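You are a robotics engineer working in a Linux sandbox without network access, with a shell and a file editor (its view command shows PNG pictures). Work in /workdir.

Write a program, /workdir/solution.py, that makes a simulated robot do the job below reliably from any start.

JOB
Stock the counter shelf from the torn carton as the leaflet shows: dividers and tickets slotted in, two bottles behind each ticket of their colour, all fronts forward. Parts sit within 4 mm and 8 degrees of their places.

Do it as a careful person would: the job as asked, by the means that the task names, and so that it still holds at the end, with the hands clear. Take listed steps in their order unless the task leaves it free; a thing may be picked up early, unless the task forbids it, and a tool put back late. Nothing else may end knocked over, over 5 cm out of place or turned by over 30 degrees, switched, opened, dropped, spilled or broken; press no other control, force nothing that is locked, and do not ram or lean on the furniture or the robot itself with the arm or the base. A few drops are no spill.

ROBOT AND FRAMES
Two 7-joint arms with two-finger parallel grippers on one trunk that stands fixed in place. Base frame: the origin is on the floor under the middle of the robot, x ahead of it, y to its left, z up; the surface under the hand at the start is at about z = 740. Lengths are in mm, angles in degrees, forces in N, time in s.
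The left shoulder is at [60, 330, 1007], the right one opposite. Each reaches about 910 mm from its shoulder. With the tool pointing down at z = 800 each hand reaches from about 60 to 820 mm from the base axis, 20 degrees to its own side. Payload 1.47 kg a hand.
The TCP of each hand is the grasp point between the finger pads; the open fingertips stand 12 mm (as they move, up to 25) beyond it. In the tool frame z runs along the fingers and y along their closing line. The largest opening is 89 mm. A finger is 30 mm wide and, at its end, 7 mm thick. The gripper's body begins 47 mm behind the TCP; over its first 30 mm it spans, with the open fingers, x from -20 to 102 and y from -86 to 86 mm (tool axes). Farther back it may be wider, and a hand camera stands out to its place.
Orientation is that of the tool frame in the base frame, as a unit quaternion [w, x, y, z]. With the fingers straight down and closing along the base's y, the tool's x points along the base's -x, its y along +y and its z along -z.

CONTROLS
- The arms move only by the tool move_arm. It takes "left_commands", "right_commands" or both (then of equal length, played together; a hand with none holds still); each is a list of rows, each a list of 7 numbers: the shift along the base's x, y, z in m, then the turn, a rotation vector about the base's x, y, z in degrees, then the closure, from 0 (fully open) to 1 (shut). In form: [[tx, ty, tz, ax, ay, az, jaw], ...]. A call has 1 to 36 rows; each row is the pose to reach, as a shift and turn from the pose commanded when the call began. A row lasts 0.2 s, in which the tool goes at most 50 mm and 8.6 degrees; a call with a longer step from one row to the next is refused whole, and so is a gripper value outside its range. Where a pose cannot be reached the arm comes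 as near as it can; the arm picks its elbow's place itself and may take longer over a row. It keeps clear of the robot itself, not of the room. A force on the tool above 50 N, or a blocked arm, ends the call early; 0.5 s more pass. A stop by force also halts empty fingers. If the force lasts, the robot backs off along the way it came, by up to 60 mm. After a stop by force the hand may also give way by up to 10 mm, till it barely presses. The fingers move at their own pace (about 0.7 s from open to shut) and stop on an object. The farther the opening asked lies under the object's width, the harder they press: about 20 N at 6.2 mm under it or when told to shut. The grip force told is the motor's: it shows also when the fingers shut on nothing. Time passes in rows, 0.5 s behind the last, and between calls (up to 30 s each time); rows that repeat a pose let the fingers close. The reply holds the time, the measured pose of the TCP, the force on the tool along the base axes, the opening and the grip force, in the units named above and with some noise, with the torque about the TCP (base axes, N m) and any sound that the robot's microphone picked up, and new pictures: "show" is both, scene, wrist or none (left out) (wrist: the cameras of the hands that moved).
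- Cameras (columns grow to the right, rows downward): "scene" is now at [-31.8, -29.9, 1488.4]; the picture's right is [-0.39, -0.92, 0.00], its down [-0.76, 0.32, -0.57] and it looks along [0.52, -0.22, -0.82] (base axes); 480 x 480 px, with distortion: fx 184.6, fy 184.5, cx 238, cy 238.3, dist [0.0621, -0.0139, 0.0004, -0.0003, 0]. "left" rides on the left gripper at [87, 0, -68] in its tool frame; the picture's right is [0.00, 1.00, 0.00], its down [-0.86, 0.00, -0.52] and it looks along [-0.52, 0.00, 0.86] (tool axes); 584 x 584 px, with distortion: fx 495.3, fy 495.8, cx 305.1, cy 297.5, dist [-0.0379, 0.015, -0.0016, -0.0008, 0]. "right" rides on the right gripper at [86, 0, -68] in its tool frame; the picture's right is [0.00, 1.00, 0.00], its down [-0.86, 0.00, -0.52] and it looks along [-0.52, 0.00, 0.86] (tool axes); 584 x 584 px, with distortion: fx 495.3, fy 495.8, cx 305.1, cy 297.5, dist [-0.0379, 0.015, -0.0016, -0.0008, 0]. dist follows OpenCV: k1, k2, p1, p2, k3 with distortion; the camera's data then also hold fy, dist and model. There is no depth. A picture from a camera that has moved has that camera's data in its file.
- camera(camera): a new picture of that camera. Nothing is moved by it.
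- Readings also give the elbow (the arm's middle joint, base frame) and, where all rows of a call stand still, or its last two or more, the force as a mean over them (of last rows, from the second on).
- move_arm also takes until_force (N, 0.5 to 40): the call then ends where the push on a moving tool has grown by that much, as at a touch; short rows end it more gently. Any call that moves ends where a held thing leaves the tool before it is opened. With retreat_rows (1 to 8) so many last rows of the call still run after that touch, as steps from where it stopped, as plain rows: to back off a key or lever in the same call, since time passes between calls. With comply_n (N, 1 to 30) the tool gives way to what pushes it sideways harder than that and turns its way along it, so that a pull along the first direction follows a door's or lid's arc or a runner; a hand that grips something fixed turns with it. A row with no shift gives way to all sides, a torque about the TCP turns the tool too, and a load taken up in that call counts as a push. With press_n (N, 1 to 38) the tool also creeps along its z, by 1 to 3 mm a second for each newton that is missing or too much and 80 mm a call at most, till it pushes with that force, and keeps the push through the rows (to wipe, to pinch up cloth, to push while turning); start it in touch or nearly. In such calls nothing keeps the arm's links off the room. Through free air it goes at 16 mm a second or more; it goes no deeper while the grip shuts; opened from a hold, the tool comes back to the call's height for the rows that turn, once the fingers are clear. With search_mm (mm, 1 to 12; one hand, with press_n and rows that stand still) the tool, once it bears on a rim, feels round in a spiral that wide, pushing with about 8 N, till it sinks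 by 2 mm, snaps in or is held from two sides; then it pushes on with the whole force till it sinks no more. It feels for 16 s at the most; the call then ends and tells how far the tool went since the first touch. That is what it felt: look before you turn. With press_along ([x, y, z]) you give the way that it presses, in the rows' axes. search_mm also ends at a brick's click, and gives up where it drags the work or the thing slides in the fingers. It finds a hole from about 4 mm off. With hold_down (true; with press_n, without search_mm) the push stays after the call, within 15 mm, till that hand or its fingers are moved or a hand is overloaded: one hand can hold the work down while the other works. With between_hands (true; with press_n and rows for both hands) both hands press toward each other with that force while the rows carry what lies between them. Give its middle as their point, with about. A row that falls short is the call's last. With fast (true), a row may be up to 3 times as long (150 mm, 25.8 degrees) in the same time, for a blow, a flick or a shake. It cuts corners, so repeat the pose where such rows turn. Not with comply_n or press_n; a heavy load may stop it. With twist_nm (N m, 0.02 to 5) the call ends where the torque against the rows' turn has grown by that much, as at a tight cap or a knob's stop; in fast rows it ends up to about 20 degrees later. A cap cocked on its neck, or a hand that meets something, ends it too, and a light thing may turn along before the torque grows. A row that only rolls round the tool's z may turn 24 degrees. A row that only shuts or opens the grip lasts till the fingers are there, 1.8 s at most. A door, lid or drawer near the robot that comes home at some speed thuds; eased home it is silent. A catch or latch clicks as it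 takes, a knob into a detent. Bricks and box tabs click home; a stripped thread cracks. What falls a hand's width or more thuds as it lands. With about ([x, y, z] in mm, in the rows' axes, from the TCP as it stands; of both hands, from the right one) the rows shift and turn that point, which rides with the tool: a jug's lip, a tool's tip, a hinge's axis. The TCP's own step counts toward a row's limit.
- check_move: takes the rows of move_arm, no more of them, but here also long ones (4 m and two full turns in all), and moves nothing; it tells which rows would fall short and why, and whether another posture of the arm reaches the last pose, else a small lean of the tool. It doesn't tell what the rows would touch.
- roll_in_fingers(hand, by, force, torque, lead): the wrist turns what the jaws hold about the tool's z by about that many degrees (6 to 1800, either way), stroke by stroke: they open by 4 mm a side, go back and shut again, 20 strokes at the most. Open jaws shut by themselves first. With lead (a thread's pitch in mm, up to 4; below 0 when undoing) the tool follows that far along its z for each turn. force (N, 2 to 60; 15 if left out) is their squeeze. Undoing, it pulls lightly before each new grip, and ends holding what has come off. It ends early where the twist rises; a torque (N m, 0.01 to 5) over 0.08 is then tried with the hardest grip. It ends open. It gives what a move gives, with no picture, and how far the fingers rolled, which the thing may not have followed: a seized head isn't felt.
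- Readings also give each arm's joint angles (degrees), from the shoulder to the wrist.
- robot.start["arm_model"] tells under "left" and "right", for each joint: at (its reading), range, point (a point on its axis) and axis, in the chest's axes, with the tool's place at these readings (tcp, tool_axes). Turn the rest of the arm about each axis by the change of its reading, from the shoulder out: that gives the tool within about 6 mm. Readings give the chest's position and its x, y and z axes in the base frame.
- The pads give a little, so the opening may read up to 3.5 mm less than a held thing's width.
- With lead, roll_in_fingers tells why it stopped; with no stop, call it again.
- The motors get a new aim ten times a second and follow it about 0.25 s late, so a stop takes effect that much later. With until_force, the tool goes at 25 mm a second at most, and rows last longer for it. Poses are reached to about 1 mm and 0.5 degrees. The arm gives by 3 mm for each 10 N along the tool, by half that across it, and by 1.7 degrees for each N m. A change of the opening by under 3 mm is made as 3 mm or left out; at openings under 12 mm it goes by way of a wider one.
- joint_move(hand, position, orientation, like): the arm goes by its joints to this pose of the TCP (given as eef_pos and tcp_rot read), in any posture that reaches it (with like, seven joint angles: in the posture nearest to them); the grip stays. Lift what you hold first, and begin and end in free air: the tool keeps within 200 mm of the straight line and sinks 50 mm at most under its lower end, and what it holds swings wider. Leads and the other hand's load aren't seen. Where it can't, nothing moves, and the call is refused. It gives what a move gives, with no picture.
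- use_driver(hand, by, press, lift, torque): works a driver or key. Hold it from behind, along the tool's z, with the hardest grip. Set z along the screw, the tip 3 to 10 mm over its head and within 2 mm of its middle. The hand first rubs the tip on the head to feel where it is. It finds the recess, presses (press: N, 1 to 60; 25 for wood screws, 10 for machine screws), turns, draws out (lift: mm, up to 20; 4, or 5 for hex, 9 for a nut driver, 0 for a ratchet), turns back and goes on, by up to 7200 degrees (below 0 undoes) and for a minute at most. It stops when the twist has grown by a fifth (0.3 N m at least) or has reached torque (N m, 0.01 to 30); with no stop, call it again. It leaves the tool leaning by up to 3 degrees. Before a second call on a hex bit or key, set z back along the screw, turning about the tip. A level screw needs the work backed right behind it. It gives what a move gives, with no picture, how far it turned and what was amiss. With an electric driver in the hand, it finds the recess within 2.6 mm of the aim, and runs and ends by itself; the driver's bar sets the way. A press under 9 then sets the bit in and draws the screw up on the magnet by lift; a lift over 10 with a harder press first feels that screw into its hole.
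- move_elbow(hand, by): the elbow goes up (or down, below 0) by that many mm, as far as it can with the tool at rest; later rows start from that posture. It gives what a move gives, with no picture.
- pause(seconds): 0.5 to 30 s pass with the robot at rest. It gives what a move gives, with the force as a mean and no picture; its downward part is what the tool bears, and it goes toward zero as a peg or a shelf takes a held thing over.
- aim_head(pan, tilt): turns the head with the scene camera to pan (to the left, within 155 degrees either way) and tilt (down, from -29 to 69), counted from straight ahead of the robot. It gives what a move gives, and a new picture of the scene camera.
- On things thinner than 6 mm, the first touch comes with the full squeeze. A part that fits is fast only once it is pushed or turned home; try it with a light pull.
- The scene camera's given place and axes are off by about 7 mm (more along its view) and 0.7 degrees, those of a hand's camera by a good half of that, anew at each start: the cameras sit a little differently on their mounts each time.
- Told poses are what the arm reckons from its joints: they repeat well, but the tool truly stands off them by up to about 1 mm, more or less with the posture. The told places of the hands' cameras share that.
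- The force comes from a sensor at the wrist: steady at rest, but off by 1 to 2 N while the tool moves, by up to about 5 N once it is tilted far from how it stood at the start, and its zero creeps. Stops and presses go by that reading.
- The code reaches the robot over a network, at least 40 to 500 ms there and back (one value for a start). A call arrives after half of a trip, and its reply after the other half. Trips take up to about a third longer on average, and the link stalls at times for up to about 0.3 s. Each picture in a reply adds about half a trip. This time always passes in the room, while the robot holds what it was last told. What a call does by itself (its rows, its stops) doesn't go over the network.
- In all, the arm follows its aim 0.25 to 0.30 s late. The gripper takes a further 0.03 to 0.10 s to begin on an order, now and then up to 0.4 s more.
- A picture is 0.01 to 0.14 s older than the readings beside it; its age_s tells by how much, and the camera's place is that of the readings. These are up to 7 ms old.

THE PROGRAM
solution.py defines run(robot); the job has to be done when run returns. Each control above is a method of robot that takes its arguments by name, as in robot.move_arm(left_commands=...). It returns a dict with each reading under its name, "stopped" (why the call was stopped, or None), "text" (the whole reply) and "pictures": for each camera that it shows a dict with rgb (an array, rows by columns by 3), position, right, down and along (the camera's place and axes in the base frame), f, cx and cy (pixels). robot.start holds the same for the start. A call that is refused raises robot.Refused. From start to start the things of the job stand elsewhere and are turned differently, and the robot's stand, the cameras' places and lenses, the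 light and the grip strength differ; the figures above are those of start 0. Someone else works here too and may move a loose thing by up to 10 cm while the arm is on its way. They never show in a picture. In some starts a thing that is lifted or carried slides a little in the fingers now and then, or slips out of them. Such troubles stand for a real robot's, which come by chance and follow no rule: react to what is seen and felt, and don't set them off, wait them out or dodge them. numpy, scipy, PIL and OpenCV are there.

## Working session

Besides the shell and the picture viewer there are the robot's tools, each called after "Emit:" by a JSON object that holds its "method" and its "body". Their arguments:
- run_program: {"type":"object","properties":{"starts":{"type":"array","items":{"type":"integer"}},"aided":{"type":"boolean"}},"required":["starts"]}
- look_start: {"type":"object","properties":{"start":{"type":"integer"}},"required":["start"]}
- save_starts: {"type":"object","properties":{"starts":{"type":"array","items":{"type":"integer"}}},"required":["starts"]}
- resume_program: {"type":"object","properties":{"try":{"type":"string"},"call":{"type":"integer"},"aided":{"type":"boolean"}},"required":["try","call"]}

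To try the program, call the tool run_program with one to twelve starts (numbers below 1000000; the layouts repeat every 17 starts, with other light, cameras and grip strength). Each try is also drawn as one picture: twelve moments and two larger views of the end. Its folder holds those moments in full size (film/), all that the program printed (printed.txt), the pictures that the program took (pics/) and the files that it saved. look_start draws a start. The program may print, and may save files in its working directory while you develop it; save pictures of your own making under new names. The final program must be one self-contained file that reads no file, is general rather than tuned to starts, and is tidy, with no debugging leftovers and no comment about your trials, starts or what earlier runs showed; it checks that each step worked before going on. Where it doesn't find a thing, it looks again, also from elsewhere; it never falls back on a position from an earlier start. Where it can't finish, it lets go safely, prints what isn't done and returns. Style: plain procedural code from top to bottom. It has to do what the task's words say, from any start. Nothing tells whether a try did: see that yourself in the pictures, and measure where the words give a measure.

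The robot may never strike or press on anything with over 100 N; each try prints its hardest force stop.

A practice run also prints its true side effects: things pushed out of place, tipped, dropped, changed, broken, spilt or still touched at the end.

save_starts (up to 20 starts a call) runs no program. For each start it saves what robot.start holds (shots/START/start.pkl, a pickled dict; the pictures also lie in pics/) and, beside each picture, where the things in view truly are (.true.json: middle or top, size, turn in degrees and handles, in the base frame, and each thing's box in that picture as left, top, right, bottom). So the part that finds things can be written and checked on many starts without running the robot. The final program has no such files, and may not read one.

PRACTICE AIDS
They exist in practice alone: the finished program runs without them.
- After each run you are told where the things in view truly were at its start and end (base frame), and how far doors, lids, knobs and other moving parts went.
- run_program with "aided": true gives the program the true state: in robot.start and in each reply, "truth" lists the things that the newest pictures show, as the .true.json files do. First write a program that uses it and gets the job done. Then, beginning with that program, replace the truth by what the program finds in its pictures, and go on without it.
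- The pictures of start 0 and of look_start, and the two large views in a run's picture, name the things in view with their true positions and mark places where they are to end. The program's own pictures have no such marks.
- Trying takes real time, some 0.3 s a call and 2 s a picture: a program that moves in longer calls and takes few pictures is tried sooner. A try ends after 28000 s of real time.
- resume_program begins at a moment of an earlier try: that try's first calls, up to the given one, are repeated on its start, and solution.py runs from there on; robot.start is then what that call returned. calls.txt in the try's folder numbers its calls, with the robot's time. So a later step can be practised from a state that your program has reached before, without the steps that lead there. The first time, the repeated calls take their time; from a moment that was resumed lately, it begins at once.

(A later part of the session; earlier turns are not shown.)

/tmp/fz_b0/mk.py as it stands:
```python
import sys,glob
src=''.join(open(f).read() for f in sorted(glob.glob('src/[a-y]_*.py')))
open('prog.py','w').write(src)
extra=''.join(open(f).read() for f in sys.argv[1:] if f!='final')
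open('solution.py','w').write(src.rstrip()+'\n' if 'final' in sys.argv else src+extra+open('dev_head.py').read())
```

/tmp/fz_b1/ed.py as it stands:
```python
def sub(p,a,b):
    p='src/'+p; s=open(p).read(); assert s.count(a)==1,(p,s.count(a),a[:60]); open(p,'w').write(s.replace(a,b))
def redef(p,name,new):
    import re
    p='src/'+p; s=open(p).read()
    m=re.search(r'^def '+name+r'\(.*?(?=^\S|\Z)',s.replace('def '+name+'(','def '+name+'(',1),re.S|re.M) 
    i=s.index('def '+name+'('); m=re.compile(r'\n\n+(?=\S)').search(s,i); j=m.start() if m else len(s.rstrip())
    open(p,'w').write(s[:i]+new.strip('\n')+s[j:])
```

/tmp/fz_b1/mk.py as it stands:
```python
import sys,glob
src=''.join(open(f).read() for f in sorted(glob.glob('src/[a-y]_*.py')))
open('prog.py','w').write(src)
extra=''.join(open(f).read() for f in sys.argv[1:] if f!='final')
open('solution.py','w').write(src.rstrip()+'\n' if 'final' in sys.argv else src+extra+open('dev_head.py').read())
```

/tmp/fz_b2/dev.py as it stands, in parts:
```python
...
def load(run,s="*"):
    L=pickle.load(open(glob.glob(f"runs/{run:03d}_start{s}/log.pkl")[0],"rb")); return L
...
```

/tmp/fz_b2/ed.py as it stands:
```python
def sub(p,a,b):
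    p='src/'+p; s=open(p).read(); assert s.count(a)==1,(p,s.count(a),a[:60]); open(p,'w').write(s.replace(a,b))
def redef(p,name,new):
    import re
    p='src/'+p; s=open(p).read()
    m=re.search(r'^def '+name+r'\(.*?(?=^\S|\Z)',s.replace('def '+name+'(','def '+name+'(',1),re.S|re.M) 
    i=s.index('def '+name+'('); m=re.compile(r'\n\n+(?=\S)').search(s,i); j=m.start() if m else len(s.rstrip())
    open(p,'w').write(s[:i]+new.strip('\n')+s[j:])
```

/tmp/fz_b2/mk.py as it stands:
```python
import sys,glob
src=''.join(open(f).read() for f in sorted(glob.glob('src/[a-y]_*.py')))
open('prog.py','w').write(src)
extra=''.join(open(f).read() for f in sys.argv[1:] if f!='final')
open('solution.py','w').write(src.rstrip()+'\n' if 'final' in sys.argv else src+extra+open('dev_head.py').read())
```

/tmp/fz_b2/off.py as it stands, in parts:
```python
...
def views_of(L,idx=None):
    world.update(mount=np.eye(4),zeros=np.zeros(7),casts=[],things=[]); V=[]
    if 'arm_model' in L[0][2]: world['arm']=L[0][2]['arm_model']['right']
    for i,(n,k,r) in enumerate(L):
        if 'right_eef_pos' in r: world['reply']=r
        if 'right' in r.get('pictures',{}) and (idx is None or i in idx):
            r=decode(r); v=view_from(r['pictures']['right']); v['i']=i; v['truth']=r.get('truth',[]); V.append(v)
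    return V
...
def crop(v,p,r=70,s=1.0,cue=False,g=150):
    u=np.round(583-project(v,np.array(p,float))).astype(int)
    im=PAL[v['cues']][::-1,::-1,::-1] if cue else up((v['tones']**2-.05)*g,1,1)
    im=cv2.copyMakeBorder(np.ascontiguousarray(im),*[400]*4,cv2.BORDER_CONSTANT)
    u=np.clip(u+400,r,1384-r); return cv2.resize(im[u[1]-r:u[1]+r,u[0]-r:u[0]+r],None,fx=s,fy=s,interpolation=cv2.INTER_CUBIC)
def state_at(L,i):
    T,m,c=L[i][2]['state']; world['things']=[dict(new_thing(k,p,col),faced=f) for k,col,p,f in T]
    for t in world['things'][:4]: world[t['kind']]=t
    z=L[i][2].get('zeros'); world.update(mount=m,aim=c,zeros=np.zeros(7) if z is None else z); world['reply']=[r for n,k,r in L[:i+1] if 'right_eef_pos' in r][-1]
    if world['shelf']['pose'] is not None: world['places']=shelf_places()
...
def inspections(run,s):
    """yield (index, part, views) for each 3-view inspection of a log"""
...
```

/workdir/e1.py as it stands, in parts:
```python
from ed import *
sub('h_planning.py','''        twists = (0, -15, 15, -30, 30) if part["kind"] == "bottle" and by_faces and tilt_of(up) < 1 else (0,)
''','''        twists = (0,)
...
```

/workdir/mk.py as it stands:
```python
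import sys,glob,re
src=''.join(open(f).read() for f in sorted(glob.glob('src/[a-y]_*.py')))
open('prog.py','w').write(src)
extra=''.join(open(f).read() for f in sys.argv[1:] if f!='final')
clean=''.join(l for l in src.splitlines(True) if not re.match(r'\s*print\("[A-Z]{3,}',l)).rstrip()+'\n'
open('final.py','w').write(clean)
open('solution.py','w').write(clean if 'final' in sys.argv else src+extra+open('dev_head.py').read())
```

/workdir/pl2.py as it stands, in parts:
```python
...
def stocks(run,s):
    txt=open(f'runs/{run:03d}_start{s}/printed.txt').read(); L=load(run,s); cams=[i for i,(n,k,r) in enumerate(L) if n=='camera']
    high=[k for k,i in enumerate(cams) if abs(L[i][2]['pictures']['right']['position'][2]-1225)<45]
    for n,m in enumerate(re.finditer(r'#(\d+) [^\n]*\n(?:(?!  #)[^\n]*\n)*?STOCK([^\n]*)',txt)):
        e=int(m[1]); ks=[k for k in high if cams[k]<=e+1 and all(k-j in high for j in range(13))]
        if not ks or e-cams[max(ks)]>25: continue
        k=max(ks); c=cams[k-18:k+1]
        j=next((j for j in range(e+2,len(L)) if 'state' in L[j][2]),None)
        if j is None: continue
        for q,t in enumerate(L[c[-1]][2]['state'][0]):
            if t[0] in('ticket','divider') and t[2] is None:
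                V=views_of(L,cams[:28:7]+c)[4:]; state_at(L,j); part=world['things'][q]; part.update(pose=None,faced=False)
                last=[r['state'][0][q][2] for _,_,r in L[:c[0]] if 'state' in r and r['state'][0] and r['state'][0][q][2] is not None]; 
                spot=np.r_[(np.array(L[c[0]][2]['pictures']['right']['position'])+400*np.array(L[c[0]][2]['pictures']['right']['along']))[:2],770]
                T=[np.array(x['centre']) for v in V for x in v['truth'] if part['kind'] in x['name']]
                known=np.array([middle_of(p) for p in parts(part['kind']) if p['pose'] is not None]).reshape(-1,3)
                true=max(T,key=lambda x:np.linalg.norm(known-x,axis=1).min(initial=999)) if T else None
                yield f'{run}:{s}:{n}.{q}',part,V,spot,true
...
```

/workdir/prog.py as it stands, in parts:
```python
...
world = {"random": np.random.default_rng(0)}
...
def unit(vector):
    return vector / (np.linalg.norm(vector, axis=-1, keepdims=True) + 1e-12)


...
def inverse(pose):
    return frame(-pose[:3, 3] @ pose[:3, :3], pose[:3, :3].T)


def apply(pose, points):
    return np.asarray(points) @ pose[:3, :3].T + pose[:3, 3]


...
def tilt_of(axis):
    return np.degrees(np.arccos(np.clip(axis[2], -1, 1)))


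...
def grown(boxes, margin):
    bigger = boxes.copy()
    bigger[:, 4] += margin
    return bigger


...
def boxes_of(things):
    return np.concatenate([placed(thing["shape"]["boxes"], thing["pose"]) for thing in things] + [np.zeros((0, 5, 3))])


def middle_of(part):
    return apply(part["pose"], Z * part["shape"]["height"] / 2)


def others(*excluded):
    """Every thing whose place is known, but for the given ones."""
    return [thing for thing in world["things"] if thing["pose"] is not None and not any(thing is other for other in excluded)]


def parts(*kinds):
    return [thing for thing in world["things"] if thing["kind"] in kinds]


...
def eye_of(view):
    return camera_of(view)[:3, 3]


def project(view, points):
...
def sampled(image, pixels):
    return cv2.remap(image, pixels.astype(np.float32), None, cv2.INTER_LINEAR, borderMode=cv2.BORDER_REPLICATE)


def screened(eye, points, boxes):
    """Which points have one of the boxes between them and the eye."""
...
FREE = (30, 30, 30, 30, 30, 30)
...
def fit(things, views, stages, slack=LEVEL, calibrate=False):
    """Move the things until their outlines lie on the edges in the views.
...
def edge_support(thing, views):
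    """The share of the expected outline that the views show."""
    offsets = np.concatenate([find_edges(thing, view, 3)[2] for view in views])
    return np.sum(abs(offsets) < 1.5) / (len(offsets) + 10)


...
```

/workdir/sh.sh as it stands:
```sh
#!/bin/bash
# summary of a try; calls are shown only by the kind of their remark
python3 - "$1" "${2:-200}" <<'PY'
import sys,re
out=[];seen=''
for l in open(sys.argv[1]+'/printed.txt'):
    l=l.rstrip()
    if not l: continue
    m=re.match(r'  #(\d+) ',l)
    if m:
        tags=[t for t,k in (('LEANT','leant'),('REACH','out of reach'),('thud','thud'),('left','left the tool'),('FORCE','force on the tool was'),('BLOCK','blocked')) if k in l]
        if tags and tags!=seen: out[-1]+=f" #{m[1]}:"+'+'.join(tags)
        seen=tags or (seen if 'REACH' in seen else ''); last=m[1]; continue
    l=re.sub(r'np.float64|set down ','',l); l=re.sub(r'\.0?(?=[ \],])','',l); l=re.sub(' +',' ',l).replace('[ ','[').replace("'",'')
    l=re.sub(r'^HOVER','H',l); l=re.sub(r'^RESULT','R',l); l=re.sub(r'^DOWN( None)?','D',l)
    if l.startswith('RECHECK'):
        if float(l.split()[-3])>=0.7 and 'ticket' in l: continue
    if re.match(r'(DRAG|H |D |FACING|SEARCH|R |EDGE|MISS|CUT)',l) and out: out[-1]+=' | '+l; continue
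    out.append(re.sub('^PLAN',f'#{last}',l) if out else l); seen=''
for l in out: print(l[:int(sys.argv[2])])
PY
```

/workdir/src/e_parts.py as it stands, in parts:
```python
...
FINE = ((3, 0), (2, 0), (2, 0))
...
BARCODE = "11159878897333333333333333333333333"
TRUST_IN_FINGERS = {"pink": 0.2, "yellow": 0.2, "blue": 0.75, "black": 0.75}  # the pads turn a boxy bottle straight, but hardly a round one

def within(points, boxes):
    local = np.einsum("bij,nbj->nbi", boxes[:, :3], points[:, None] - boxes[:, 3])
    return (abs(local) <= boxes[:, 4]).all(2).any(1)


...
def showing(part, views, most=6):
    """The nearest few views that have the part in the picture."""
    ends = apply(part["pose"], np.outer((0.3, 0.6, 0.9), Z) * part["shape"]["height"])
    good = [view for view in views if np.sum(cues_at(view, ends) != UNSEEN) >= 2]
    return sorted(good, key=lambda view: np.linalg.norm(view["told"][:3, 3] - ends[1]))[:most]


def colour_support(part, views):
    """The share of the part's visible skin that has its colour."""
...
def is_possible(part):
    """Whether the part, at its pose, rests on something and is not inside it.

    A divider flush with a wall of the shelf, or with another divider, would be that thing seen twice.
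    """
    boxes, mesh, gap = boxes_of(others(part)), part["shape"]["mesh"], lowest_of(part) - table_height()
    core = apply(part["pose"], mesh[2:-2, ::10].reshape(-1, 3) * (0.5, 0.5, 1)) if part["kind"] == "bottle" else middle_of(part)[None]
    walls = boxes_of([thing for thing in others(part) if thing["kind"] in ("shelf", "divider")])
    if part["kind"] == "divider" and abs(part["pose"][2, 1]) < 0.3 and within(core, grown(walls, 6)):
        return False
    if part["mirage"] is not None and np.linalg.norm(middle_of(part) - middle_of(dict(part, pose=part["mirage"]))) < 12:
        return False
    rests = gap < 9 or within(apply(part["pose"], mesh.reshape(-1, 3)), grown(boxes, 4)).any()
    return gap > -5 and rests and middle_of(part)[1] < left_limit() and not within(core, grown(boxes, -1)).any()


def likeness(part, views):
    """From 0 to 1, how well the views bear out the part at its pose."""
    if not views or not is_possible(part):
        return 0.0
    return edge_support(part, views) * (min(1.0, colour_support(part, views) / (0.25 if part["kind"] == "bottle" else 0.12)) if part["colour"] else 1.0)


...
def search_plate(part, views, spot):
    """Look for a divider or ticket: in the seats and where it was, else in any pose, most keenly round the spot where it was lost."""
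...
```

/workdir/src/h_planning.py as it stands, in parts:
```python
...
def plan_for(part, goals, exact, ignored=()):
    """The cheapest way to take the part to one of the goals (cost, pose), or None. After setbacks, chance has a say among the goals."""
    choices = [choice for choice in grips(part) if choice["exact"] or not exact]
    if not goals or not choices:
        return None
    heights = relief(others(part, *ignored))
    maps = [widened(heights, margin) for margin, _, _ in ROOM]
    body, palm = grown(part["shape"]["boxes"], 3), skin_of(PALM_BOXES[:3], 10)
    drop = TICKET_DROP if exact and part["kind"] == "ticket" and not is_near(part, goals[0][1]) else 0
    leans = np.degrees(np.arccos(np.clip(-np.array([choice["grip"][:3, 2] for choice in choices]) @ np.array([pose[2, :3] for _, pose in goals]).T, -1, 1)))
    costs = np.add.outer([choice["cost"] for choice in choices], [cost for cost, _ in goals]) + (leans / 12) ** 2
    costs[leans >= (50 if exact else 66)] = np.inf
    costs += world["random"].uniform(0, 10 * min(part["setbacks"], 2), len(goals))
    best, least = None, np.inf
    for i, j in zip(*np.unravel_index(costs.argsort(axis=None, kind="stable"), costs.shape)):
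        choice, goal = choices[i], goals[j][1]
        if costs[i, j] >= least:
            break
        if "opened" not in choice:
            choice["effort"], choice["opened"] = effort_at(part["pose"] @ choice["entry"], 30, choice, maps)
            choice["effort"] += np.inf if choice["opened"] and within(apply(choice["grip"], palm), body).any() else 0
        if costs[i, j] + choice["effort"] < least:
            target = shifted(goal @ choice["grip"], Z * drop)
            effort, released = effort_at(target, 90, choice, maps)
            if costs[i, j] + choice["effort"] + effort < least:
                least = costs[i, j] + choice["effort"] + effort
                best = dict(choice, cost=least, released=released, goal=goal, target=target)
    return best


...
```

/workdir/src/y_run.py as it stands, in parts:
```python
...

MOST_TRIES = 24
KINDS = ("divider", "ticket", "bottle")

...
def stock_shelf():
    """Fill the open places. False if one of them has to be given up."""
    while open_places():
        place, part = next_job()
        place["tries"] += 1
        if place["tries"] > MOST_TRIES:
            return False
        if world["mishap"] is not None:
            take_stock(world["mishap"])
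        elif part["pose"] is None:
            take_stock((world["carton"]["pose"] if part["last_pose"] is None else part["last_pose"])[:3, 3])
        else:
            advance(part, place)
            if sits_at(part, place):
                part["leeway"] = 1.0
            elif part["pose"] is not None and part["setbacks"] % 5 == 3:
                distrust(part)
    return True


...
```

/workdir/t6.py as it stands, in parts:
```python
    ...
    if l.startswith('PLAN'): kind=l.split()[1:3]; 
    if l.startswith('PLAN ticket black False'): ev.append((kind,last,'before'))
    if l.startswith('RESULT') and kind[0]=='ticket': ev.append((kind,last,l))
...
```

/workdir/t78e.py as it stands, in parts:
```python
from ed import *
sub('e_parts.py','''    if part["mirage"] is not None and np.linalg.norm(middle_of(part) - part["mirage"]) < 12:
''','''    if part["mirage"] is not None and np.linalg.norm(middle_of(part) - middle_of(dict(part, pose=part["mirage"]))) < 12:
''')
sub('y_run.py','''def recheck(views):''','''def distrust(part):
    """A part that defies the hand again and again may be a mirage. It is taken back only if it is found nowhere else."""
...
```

```bash
cd /workdir; echo == 164; ./sh.sh runs/039_start164 190; echo == 167; ./sh.sh runs/039_start167 190
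```

```text
== 164
CAL 14 0.85 [0 -0.14 0.02 0.03 0.02 0.05 -0 ] [565.9 -249 739.5] [585.6 51.1 739.4]
#66 divider None True 0 [0 0 43] lean 1 0 24 24 [566 -179 769] | H 0.62 | D touch -0.2 | R True [0.8 0.1]
#87 divider None True 0 [0 0 43] lean 1 0 24 24 [566 -249 769] | H 0.69 | D touch 0.0 | R True [1.2 0.3]
#108 divider None True 0.3 [-1 0 43] lean 5 5 24 24 [566 -319 769] | H 0.7 | D touch 2.6 | SEARCH None 2.0 | R True [0.9 0.9]
#130 ticket pink True 0 [0 0 46] lean 1 0 24 24 [490 -144 759] | H 0.81 | D touch 1.9 | R True [0.5 1.1]
#156 bottle black False 2.2 [0 0 100] lean 0 0 51 51 [340 -60 739] | H 0.52 | D touch -0.1 | R True
#178 ticket yellow True 0 [0 0 46] lean 1 0 24 24 [490 -214 759] | H 0.81 #184:left | R lost
STOCK [(ticket, yellow, ([631, 2, 758], 70))]
#237 ticket yellow False 121.7 [0 -24 18] lean 6 15 61 66 [352 -175 741] | H 0.9 | EDGE 3.5 | D touch 4.2 | SEARCH short 4.0 | R True [166.7 148.6]
#253 bottle black False 7.6 [0 0 100] lean 0 0 51 51 [340 -660 739] | H 0.58 | D touch -1.9 | R True
#275 ticket yellow False 64 [0 -25 35] lean 40 50 72 72 [550 109 747] | H 0.81 | EDGE -1.1 | D touch 14.4 | SEARCH short 0.7 | R True [328.7 89.8]
#291 ticket yellow True 0.9 [0 0 46] lean 1 0 24 24 [490 -214 759] | H 0.77 #297:left | R lost
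RECHECK ticket black 0.48 0 0.0
STOCK [(ticket, yellow, ([563, 81, 760], 65))]
#350 ticket yellow False 107.5 [0 -25 17] lean 2 25 72 72 [352 -35 741] | H 0.53 | EDGE -1.0 | D -0.1 | R True [248.9 148.9]
#367 ticket yellow False 62.5 [0 -25 35] lean 40 50 72 72 [550 109 747] | H 0.75 | EDGE -1.7 | D 2.5 | R True [329 90]
#382 ticket yellow True 0.9 [0 -0 46] lean 1 0 24 24 [490 -214 759] | H 0.81 | D touch 6.6 | SEARCH touch -0.6 | R True [1 2.8]
#403 ticket blue True 0 [0 0 46] lean 1 0 24 24 [490 -284 759] | H 0.78 | D -0.6 | R True [2 7.6]
#417 ticket blue True 18.4 [0 -0 55] lean 8 0 24 24 [490 -284 759] | H 0.66 | R True [0.3 0.4]
#430 ticket black True 0.5 [0 0 46] lean 9 0 24 24 [490 -354 759] | H 0.7 #436:left | R lost
STOCK [(ticket, black, ([613, -20, 768], 8))]
#483 ticket black True 0.5 [0 -0 46] lean 8 0 24 24 [490 -354 759] | H 0.7 #489:left | R lost
STOCK [(ticket, black, ([614, -28, 774], 18))]
#546 ticket black True 5.4 [2 -0 47] lean 10 10 24 24 [490 -354 759] | H 0.65 #552:left | R lost
STOCK [(ticket, black, ([614, -18, 761], 90))]
#603 ticket black False 99.9 [0 21 28] lean 0 0 72 72 [322 -5 741] | H 0.85 | EDGE -1.0 | D touch 0.4 | R False [369.7 148.9]
#618 ticket black False 62.5 [0 25 35] lean 40 50 72 72 [550 109 747] | H 0.88 | EDGE -1.9 | D 2.6 | R True [467.3 179 ]
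#633 ticket black False 95.1 [-21 -0 1] lean 45 45 24 24 [511 -42 773] | H 0.65 | MISS -0.6 13.6 | R missed True [466.6 179.4]
#648 ticket black False 98.3 [-22 -0 3] lean 55 35 24 24 [511 0 773] | H 0.72 | MISS -0.1 14.4 | R missed True [466.5 179.5]
#660 ticket black False 109.2 [-21 -0 1] lean 45 45 24 24 [561 -42 773] | H 0.84 | MISS -0 14.8 | R missed True [466.9 179.6]
STOCK [(ticket, black, ([552, 109, 769], 179))]
#718 ticket black False 109 [-22 -0 3] lean 55 35 24 24 [511 0 773] | H 0.57 | D touch 0.7 | R True [334.6 91 ]
#733 ticket black False 36.9 [-22 -0 41] lean 41 50 24 24 [550 109 747] | H 0.53 | D 1.6 | R True [467.6 89.7]
#747 ticket black True 0 [0 -0 46] lean 0 0 24 24 [490 -354 759] | H 0.72 #753:thud+left | R lost
STOCK [(ticket, black, ([453, -327, 740], 89))]
#800 ticket black False 108.1 [0 24 25] lean 15 15 66 72 [352 -75 741] | H 0.88 | EDGE -0.6 | D touch 0.8 | R False [333.5 98.6]
#815 ticket black False 62.5 [0 25 35] lean 40 50 72 72 [550 109 747] | H 0.74 | EDGE -1.5 | D touch 2.9 | SEARCH short 0.5 | R lost
STOCK [(ticket, black, ([555, 110, 768], 5))]
#877 ticket black False 0 [0 -0 46] lean 2 0 24 24 [511 -21 747] | H 0.54 | D 0.2 | R True [333.4 179.9]
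#891 ticket black False 95 [19 -0 -0] lean 35 55 24 24 [529 67 773] | H 0.72 | D 1.7 | R True [426.3 120.9]
#905 ticket black False 35.5 [13 -0 33] lean 0 0 24 24 [511 -42 773] | H 0.64 | D 0.5 | R True [334.2 90 ]
#919 ticket black False 35.5 [22 -0 40] lean 35 55 24 24 [551 67 747] | H 0.76 | D touch 3.1 | SEARCH None 2.7 | R True [425.4 90.3]
#934 ticket black True 0 [0 -0 46] lean 1 0 24 24 [490 -354 759] | H 0.57 #940:left | R lost
Not done: black ticket is not in its place.
Not done: pink bottle is not in its place.
Not done: yellow bottle is not in its place.
Not done: blue bottle is not in its place.
Not done: black bottle is not in its place.
Not done: pink bottle is not in its place.
Not done: yellow bottle is not in its place.
Not done: blue bottle is not in its place.
Not done: black bottle is not in its place.
CPU 477
== 167
CAL 14 0.91 [0 -0.13 -0.13 -0.04 0.25 0.08 -0 ] [564.3 -247.2 740.3] [583.1 53 740.3]
#66 divider None True 0 [0 0 43] lean 0 0 24 24 [564 -177 770] | H 0.87 | D touch -1.0 | R True [0.7 0.4]
#87 divider None True 0 [0 -0 43] lean 0 0 24 24 [564 -247 770] | H 0.84 | D touch -0.3 | R True [0.4 0.4]
#108 divider None True 0.3 [-1 0 43] lean 5 5 24 24 [565 -317 770] | H 0.68 | D touch 0.2 | R True [0.7 0.5]
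#129 ticket pink True 0 [0 0 46] lean 1 0 24 24 [488 -142 760] | H 0.81 | D -0.5 | R True [0.8 0.3]
#149 ticket yellow True 0 [0 -0 46] lean 0 0 24 24 [488 -212 760] | H 0.81 | D -0.9 | R True [0.6 0.5]
#171 ticket blue True 0 [0 -0 46] lean 0 0 24 24 [488 -282 760] | H 0.81 #177:thud+left | R lost
STOCK [(ticket, blue, ([423, -209, 742], 90))]
#222 ticket blue False 100.8 [0 -23 26] lean 10 10 72 72 [337 -81 742] | H 0.92 | EDGE -0.0 #230:left | D lost 18.8 | R lost
STOCK [(ticket, blue, ([337, -59, 742], 89))]
#285 ticket blue False 62.5 [0 -25 35] lean 40 50 72 72 [548 111 748] | H 0.9 | EDGE -1.0 | D touch 2.9 | SEARCH short -0.8 | R True [395.5 90.3]
#301 ticket blue True 3 [0 0 46] lean 11 0 24 24 [488 -282 760] | H 0.81 | D 0.3 | R True [1.5 5.9]
#318 ticket blue True 18.2 [0 -0 55] lean 6 0 24 24 [488 -282 760] | H 0.8 | R True [0.6 0.7]
#344 bottle yellow False 2.6 [0 0 100] lean 0 0 51 51 [400 -560 740] | H 0.76 | D touch -0.2 | R True
#364 ticket black True 0 [0 0 46] lean 0 0 24 24 [489 -352 760] | H 0.69 #370:left | R lost
STOCK [(ticket, black, None)]
STOCK [(ticket, black, ([490, -281, 776], 6))]
STOCK [(ticket, black, ([491, -140, 775], 2))]
STOCK [(ticket, black, ([451, -245, 742], 89))]
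#545 ticket black False 108.3 [0 -24 25] lean 15 15 66 72 [352 -75 742] | H 0.92 | EDGE 0.1 | D 0.5 | R True [333.4 148.5]
#560 ticket black False 62.5 [0 -25 35] lean 40 50 72 72 [548 111 748] | H 0.92 | EDGE -0.7 | D touch 2.5 | SEARCH short -0.5 | R True [463.9 90.5]
#576 ticket black True 0.9 [0 0 46] lean 11 0 24 24 [489 -352 760] | H 0.72 | D 0.7 | R True [2.1 7.6]
#590 ticket black True 14.4 [0 0 53] lean 8 0 24 24 [489 -352 760] | H 0.63 | R True [0.5 0.8]
#610 bottle pink True 1.2 [0 0 100] lean 0 0 51 51 [586 -142 770] | H 0.66 | D touch 2.4 | R True [1.4 4.2]
#631 bottle yellow True 0.5 [0 0 100] lean 0 0 51 51 [587 -212 770] | H 0.45 | R missed True [202.2 120.3]
#639 bottle yellow True 0.5 [0 0 100] lean 0 0 51 51 [587 -212 770] | H 0.64 | D touch -0.2 | R True [1.4 2.9]
#661 bottle blue True 3.2 [-2 0 99] lean 10 10 51 51 [587 -282 770] | H 0.75 | D touch 1.0 | R True [1.4 0.1]
#681 bottle black True 5.3 [1 0 115] lean 5 5 50 50 [587 -352 770] | H 0.58 | D touch 3.0 | R True [1.2 0.5]
#702 bottle pink True 20.8 [0 0 123] lean 0 0 50 44 [530 -142 770] | H 0.76 | D touch -0.5 | R True [11.9 0.1]
#716 bottle pink True 33 [0 0 150] lean 0 0 45 34 [541 -142 770] | H 0.8 | R True [1.2 1.1]
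#729 bottle yellow True 21.5 [0 0 123] lean 0 0 50 44 [531 -212 770] | H 0.78 | D touch -0.1 | R True [11.8 1.3]
#745 bottle yellow True 33 [0 0 150] lean 0 0 45 34 [542 -212 770] | H 0.79 | R True [0.6 2.9]
#765 bottle blue True 18.8 [0 0 108] lean 0 0 51 38 [531 -282 770] | H 0.66 | D touch 0.1 | R True [11.9 0.3]
#780 bottle blue True 29 [0 0 150] lean 0 0 45 39 [542 -282 770] | H 0.51 | R True [0.4 0.8]
#800 bottle black True 18.8 [0 0 108] lean 0 0 51 38 [531 -352 770] | H 0.71 | D touch 0.2 | R True [10.1 0.3]
#814 bottle black True 33 [0 0 150] lean 0 0 45 34 [542 -352 770] | H 0.55 | R True [1 0.7]
CPU 315
```

```bash
cd /workdir && grep -n -i "force on\|50 N\|above" runs/039_start167/printed.txt | head; cat > t81.py <<'EOF'
from off import *
import sys
L=load(39,167)
for i,(n,k,r) in enumerate(L):
    st=r.get('stopped') or ''
    if 'right_wrist_force' in r and (np.linalg.norm(r['right_wrist_force'])>12 or (st and 'touch' not in st and 'push' not in st)): print(i,n,{a:b for a,b in k.items() if 'commands' not in a},r['right_eef_pos'],r['right_wrist_force'],r['right_gripper_width'],st[:200])
print()
L=load(39,164)
for i,(n,k,r) in enumerate(L):
    st=r.get('stopped') or ''
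    if 'left the tool' in st: print(i,L[i-1][2]['right_eef_pos'],L[i-1][2]['right_gripper_width'],L[i-1][2]['right_grasp_force'],r['right_eef_pos'],st[:20])
EOF
python3 t81.py
```

```text
382:  #551 t1573.1 move_ [454.6, -244.3, 766.0] w51.9 F[-1.2, -0.4, 2.5] j[-13, 9, 19, 151, -47, 7, 54]  ['stopped in row 1 (right hand): the force on the tool passed its limit at 50 N (the readings are from after the stop); the commanded pose is now the measured one']
74 move_arm {'until_force': 4} [564.1, -177.6, 810.6] [-0.1, -0.4, 0.2] 4.1 stopped in row 4 (right hand): the force on the tool changed by as much as was asked; the commanded pose now lies on the row's line, as far along as the tool got
95 move_arm {'until_force': 4} [564.8, -247.2, 811.4] [-0.2, -0.3, 0.3] 4.1 stopped in row 4 (right hand): the force on the tool changed by as much as was asked; the commanded pose now lies on the row's line, as far along as the tool got
116 move_arm {'until_force': 4} [563.7, -317.1, 811.9] [0.2, -0.2, 0.0] 4.1 stopped in row 3 (right hand): the force on the tool changed by as much as was asked; the commanded pose now lies on the row's line, as far along as the tool got
177 move_arm {} [446.0, -250.4, 907.7] [0.1, -0.1, 0.2] 0.0 stopped in row 18 (right hand): the held thing left the tool; the commanded pose is now the measured one
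226 move_arm {'until_force': 3} [428.5, -208.5, 760.6] [-1.0, -0.8, 1.5] 71.9 stopped in row 24 (right hand): the force on the tool changed by as much as was asked; the commanded pose now lies on the row's line, as far along as the tool got
230 move_arm {'until_force': 4} [336.8, -54.3, 783.7] [-0.8, -0.4, 0.1] 0.0 stopped in row 8 (right hand): the held thing left the tool; the commanded pose is now the measured one
289 move_arm {'until_force': 3} [337.3, -47.7, 763.9] [-0.8, -1.4, 0.9] 71.9 stopped in row 24 (right hand): the force on the tool changed by as much as was asked; the commanded pose now lies on the row's line, as far along as the tool got
293 move_arm {'until_force': 4} [548.3, 86.4, 786.8] [-0.9, -0.7, 1.1] 51.9 stopped in row 19 (right hand): the force on the tool changed by as much as was asked; the commanded pose now lies on the row's line, as far along as the tool got
351 move_arm {'until_force': 4} [400.0, -559.4, 838.6] [-0.7, -0.6, 0.4] 28.7 stopped in row 16 (right hand): the force on the tool changed by as much as was asked; the commanded pose now lies on the row's line, as far along as the tool got
370 move_arm {} [453.7, -292.5, 906.0] [-0.8, -0.4, 0.3] 0.0 stopped in row 21 (right hand): the held thing left the tool; the commanded pose is now the measured one
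549 move_arm {'until_force': 3} [455.9, -244.8, 762.9] [-1.5, -0.7, 2.0] 66.1 stopped in row 24 (right hand): the force on the tool changed by as much as was asked; the commanded pose now lies on the row's line, as far along as the tool got
551 move_arm {'comply_n': 8} [454.6, -244.3, 766.0] [-1.2, -0.4, 2.5] 51.9 stopped in row 1 (right hand): the force on the tool passed its limit at 50 N (the readings are from after the stop); the commanded pose is now the measured one
564 move_arm {'until_force': 3} [327.8, -50.2, 764.0] [-1.4, -1.6, 1.8] 71.9 stopped in row 24 (right hand): the force on the tool changed by as much as was asked; the commanded pose now lies on the row's line, as far along as the tool got
568 move_arm {'until_force': 4} [547.4, 86.5, 786.2] [-1.3, -1.1, 1.6] 51.9 stopped in row 19 (right hand): the force on the tool changed by as much as was asked; the commanded pose now lies on the row's line, as far along as the tool got
618 move_arm {'until_force': 4} [585.9, -140.6, 871.1] [-0.6, -0.8, 0.1] 30.4 stopped in row 34 (right hand): the force on the tool changed by as much as was asked; the commanded pose now lies on the row's line, as far along as the tool got
646 move_arm {'until_force': 4} [586.1, -212.6, 868.2] [-1.1, -0.8, 0.8] 28.7 stopped in row 35 (right hand): the force on the tool changed by as much as was asked; the commanded pose now lies on the row's line, as far along as the tool got
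668 move_arm {'until_force': 4} [587.5, -279.3, 869.5] [-0.9, -1.0, 0.2] 30.4 stopped in row 35 (right hand): the force on the tool changed by as much as was asked; the commanded pose now lies on the row's line, as far along as the tool got
688 move_arm {'until_force': 4} [587.7, -353.1, 886.5] [-1.1, -0.9, 0.2] 31.9 stopped in row 35 (right hand): the force on the tool changed by as much as was asked; the commanded pose now lies on the row's line, as far along as the tool got
709 move_arm {'until_force': 4} [530.4, -141.8, 891.2] [-1.1, -0.9, 0.2] 29.3 stopped in row 35 (right hand): the force on the tool changed by as much as was asked; the commanded pose now lies on the row's line, as far along as the tool got
736 move_arm {'until_force': 4} [530.4, -212.5, 892.1] [-1.2, -1.1, 0.7] 27.5 stopped in row 35 (right hand): the force on the tool changed by as much as was asked; the commanded pose now lies on the row's line, as far along as the tool got
773 move_arm {'until_force': 4} [531.0, -282.0, 876.7] [-1.0, -1.3, 0.9] 29.9 stopped in row 35 (right hand): the force on the tool changed by as much as was asked; the commanded pose now lies on the row's line, as far along as the tool got
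807 move_arm {'until_force': 4} [531.5, -352.6, 876.9] [-1.3, -1.5, 0.5] 31.9 stopped in row 35 (right hand): the force on the tool changed by as much as was asked; the commanded pose now lies on the row's line, as far along as the tool got

184 [660.1, -21.4, 791.9] 4.0 25.0 [621.0, -14.0, 906.0] stopped in row 7 (ri
297 [554.8, 103.2, 789.0] 4.0 25.6 [554.4, 104.7, 903.8] stopped in row 5 (ri
436 [604.6, -21.0, 791.6] 4.0 25.8 [604.7, -20.8, 905.6] stopped in row 5 (ri
489 [616.4, -19.7, 792.5] 4.0 25.7 [618.1, -19.7, 905.8] stopped in row 5 (ri
552 [616.7, -22.8, 799.9] 4.0 25.9 [616.9, -22.3, 907.2] stopped in row 5 (ri
753 [549.1, 109.2, 791.9] 4.0 25.9 [490.3, -355.0, 906.8] stopped in row 28 (r
940 [551.1, 66.1, 792.5] 4.0 24.5 [550.7, 66.7, 904.5] stopped in row 5 (ri
```

```bash
cd /workdir && python3 - <<'EOF'
from ed import *
sub('y_run.py','MOST_TRIES = 24\n','MOST_TRIES = 80  # for one place\nMOST_SETBACKS = 22  # in a row, with one part\n')
sub('y_run.py','''        if place["tries"] > MOST_TRIES:''','''        if place["tries"] > MOST_TRIES or part["setbacks"] > MOST_SETBACKS:''')
sub('e_parts.py','''    A divider flush with a wall of the shelf, or with another divider, would be that thing seen twice.''','''    A plate flush with another of its kind, or a divider with a wall of the shelf, would be that thing seen twice.''')
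sub('e_parts.py','''    walls = boxes_of([thing for thing in others(part) if thing["kind"] in ("shelf", "divider")])
    if part["kind"] == "divider" and abs(part["pose"][2, 1]) < 0.3 and within(core, grown(walls, 6)):
''','''    twins = boxes_of([thing for thing in others(part) if thing["kind"] in LOOKALIKES[part["kind"]]])
    if abs(part["pose"][2, 1]) < 0.3 and within(core, grown(twins, 6)):
''')
sub('e_parts.py','''TRUST_IN_FINGERS =''','''LOOKALIKES = {"divider": ("divider", "shelf"), "ticket": ("ticket",), "bottle": ()}
TRUST_IN_FINGERS =''')
sub('h_planning.py','''After setbacks, chance has a say among the goals."""''','''After setbacks, chance has a say."""''')
sub('h_planning.py','''    costs += world["random"].uniform(0, 10 * min(part["setbacks"], 2), len(goals))
''','''    costs += min(part["setbacks"], 2) * np.add.outer(world["random"].uniform(0, 4, len(choices)), world["random"].uniform(0, 10, len(goals)))
''')
EOF
python3 mk.py; grep -n "within(core, grown(twins" src/e_parts.py; grep -n "STOCK" -B1 runs/039_start167/printed.txt | cut -c1-90
```

```text
69:    if abs(part["pose"][2, 1]) < 0.3 and within(core, grown(twins, 6)):
154-  #216 t590.8 move_ [560.6, -606.8, 1147.5] w88.7 F[-0.5, -0.3, 0.1] j[-18, 23, -22, 5
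155:STOCK [('ticket', 'blue', ([423.0, -209.0, 742.0], 90))]
--
198-  #279 t772.4 move_ [338.8, -103.2, 909.5] w88.7 F[-0.7, -0.9, -0.2] j[34, -26, 17, 15
199:STOCK [('ticket', 'blue', ([337.0, -59.0, 742.0], 89))]
--
301-  #409 t1165.9 move_ [560.4, -607.8, 1147.7] w88.7 F[-0.8, -0.6, 0.2] j[-18, 23, -22, 
302:STOCK [('ticket', 'black', None)]
--
323-  #449 t1271.2 move_ [560.7, -607.8, 1147.8] w88.7 F[-0.9, -0.7, 0.2] j[-21, 22, -17, 
324:STOCK [('ticket', 'black', ([490.0, -281.0, 776.0], 6))]
--
347-  #494 t1392.6 move_ [560.8, -608.3, 1148.2] w88.7 F[-0.9, -0.7, 0.1] j[-11, 25, -34, 
348:STOCK [('ticket', 'black', ([491.0, -140.0, 775.0], 2))]
--
371-  #539 t1496.1 move_ [560.4, -608.1, 1148.5] w88.7 F[-0.8, -0.8, 0.2] j[-13, 24, -31, 
372:STOCK [('ticket', 'black', ([451.0, -245.0, 742.0], 89))]
```

```bash
cd /workdir && python3 - <<'EOF'
from ed import *
sub('e_parts.py','within(core, grown(twins, 6)):','within(core, grown(twins, 6)).any():')
EOF
python3 mk.py; cat > t82.py <<'EOF'
from off import *
import sys
L=load(39,167)
for call in [408,448,493,538][int(sys.argv[1])::2]:
    cams=[i for i,(k,_,r) in enumerate(L) if k=='camera' and i<=call+1][-19:]
    V=views_of(L,cams); state_at(L,cams[-3]); p=[b for b in parts('ticket') if b['pose'] is None][0]
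    spot=np.r_[453.7,-292.5,770]
    t=time.time(); search_plate(p,V,spot); print(call,None if p['pose'] is None else (middle_of(p).round(),round(tilt_of(p['pose'][:3,2])),round(likeness(p,showing(p,V)),2)),round(time.time()-t))
    if call==408:
        state_at(L,546); q=[b for b in parts('ticket') if b['colour']=='black'][0]; print(middle_of(q))
        near=showing(q,V); fit([q],near,FINE,FREE); print('true',likeness(q,near),edge_support(q,near),colour_support(q,near))
        cv2.imwrite('v/a.png',np.vstack([np.hstack([crop(v,middle_of(q),60,1.6,c) for v in near]) for c in (False,True)]))
EOF
(python3 t82.py 0 & python3 t82.py 1; wait)
```

```text
448 (array([ 451., -245.,  742.]), 90, np.float64(0.8)) 25
538 (array([ 451., -245.,  742.]), 91, np.float64(0.98)) 27
408 (array([ 451., -245.,  742.]), 90, np.float64(0.9)) 26
[ 450.65359066 -245.03508402  741.96135159]
true 0.6809176572436986 0.960093896713615 0.0851063829787234
493 (array([ 451., -245.,  742.]), 91, np.float64(0.96)) 27
```

View /workdir/v/a.png

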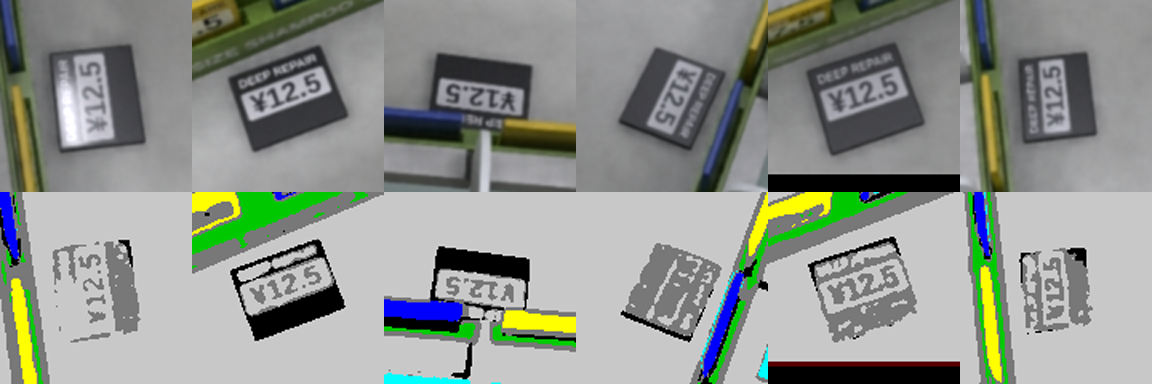

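```bash
cd /workdir && cat > t83.py <<'EOF'
from off import *
import sys,glob,re
R=[tuple(map(int,re.findall(r'\d+',f))) for f in sorted(glob.glob('runs/03[2-9]*/log.pkl'))]
R=[(r,s) for r,s in R if r not in (34,35)]
def dull(part,views,lim):
    skin = part["shape"]["middles"][1:-1, ::2].reshape(-1, 3) * (0.85, 0.85, 1); normals = part["shape"]["normals"][1:-1, ::2].reshape(-1, 3); a=[]
    for view in views:
        eye = apply(inverse(part["pose"]), eye_of(view)); points = apply(part["pose"], skin[np.sum(unit(eye - skin) * normals, 1) > 0.15])
        points = points[~screened(eye_of(view), points, boxes_of(others(part)))]
        if len(points): a+=list(sampled(view['tones'],project(view,points)[None])[0].max(1)**2-.05<lim)
    return np.mean(a)
for run,s in R[int(sys.argv[1])::2]:
    txt=open(f'runs/{run:03d}_start{s}/printed.txt').read()
    if txt.count('PLAN ticket black')<3 and s%3: continue
    out=[]
    for i,p,V in inspections(run,s):
        if p['kind']=='ticket' and p['colour']=='black':
            out.append(f"{i}:t{tilt_of(p['pose'][:3,2]):.0f} e{edge_support(p,V):.2f} c{colour_support(p,V):.2f} d{dull(p,V,.6):.2f}")
    print(run,s,' | '.join(out),flush=True)
EOF
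(timeout 400 python3 t83.py 0 & timeout 400 python3 t83.py 1; wait)
```

```text
32 132 200:t0 e0.94 c0.51 d0.83
32 135 227:t1 e0.96 c0.47 d0.92 | 241:t1 e0.95 c0.51 d0.91
33 138 188:t0 e0.96 c0.47 d0.90 | 202:t7 e0.94 c0.47 d0.77 | 215:t0 e0.95 c0.49 d0.86
33 139 186:t1 e0.96 c0.49 d0.87 | 239:t68 e0.92 c0.91 d0.98 | 245:t68 e0.89 c0.91 d1.00 | 256:t81 e0.90 c0.94 d1.00 | 271:t90 e0.93 c0.77 d1.00 | 285:t1 e0.96 c0.60 d0.98 | 299:t7 e0.95 c0.47 d0.87 | 315:t0 e0.96 c0.49 d0.78
36 144 
33 141 323:t0 e0.96 c0.56 d0.88 | 337:t0 e0.94 c0.51 d0.83
37 150 188:t0 e0.96 c0.56 d0.94 | 214:t0 e0.94 c0.56 d0.94 | 228:t0 e0.92 c0.43 d0.86
36 147 216:t1 e0.94 c0.62 d0.95 | 230:t0 e0.93 c0.45 d0.76
38 156 242:t1 e0.96 c0.51 d0.88 | 295:t14 e0.95 c0.59 d0.91 | 309:t8 e0.96 c0.55 d0.87 | 322:t1 e0.96 c0.45 d0.85
39 162 
37 153 214:t0 e0.96 c0.47 d0.85 | 241:t0 e0.96 c0.44 d0.85 | 255:t7 e0.93 c0.53 d0.71 | 268:t3 e0.94 c0.43 d0.67
39 164 341:t9 e0.90 c0.49 d1.00 | 480:t8 e0.95 c0.54 d0.83 | 543:t18 e0.93 c0.52 d0.81 | 600:t90 e0.89 c0.74 d1.00 | 615:t90 e0.96 c0.95 d1.00 | 630:t178 e0.79 c0.84 d1.00 | 643:t179 e0.86 c0.63 d1.00 | 657:t180 e0.85 c0.66 d1.00 | 715:t177 e0.88 c0.60 d1.00 | 730:t91 e0.73 c0.76 d0.91 | 744:t0 e0.94 c0.62 d1.00 | 797:t90 e0.92 c0.76 d1.00 | 812:t90 e0.95 c0.95 d1.00 | 874:t2 e0.81 c0.84 d1.00 | 888:t179 e0.87 c0.73 d0.94 | 902:t90 e0.91 c0.90 d1.00 | 916:t90 e0.90 c0.74 d0.94 | 931:t1 e0.91 c0.80 d1.00
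38 159 240:t1 e0.95 c0.47 d0.90 | 255:t0 e0.93 c0.37 d0.73
39 165 213:t1 e0.96 c0.56 d0.94 | 227:t1 e0.95 c0.55 d0.80
39 167 335:t0 e0.96 c0.58 d0.94 | 361:t0 e0.96 c0.56 d0.94 | 542:t90 e0.96 c0.35 d0.72 | 557:t90 e0.97 c0.51 d0.67 | 573:t11 e0.94 c0.60 d1.00 | 587:t8 e0.93 c0.47 d0.88 | 601:t1 e0.95 c0.45 d0.84
```

```bash
cd /workdir && python3 mk.py && python3 -m pyflakes final.py 2>&1 | head
```

```text
python3.13: No module named pyflakes
```

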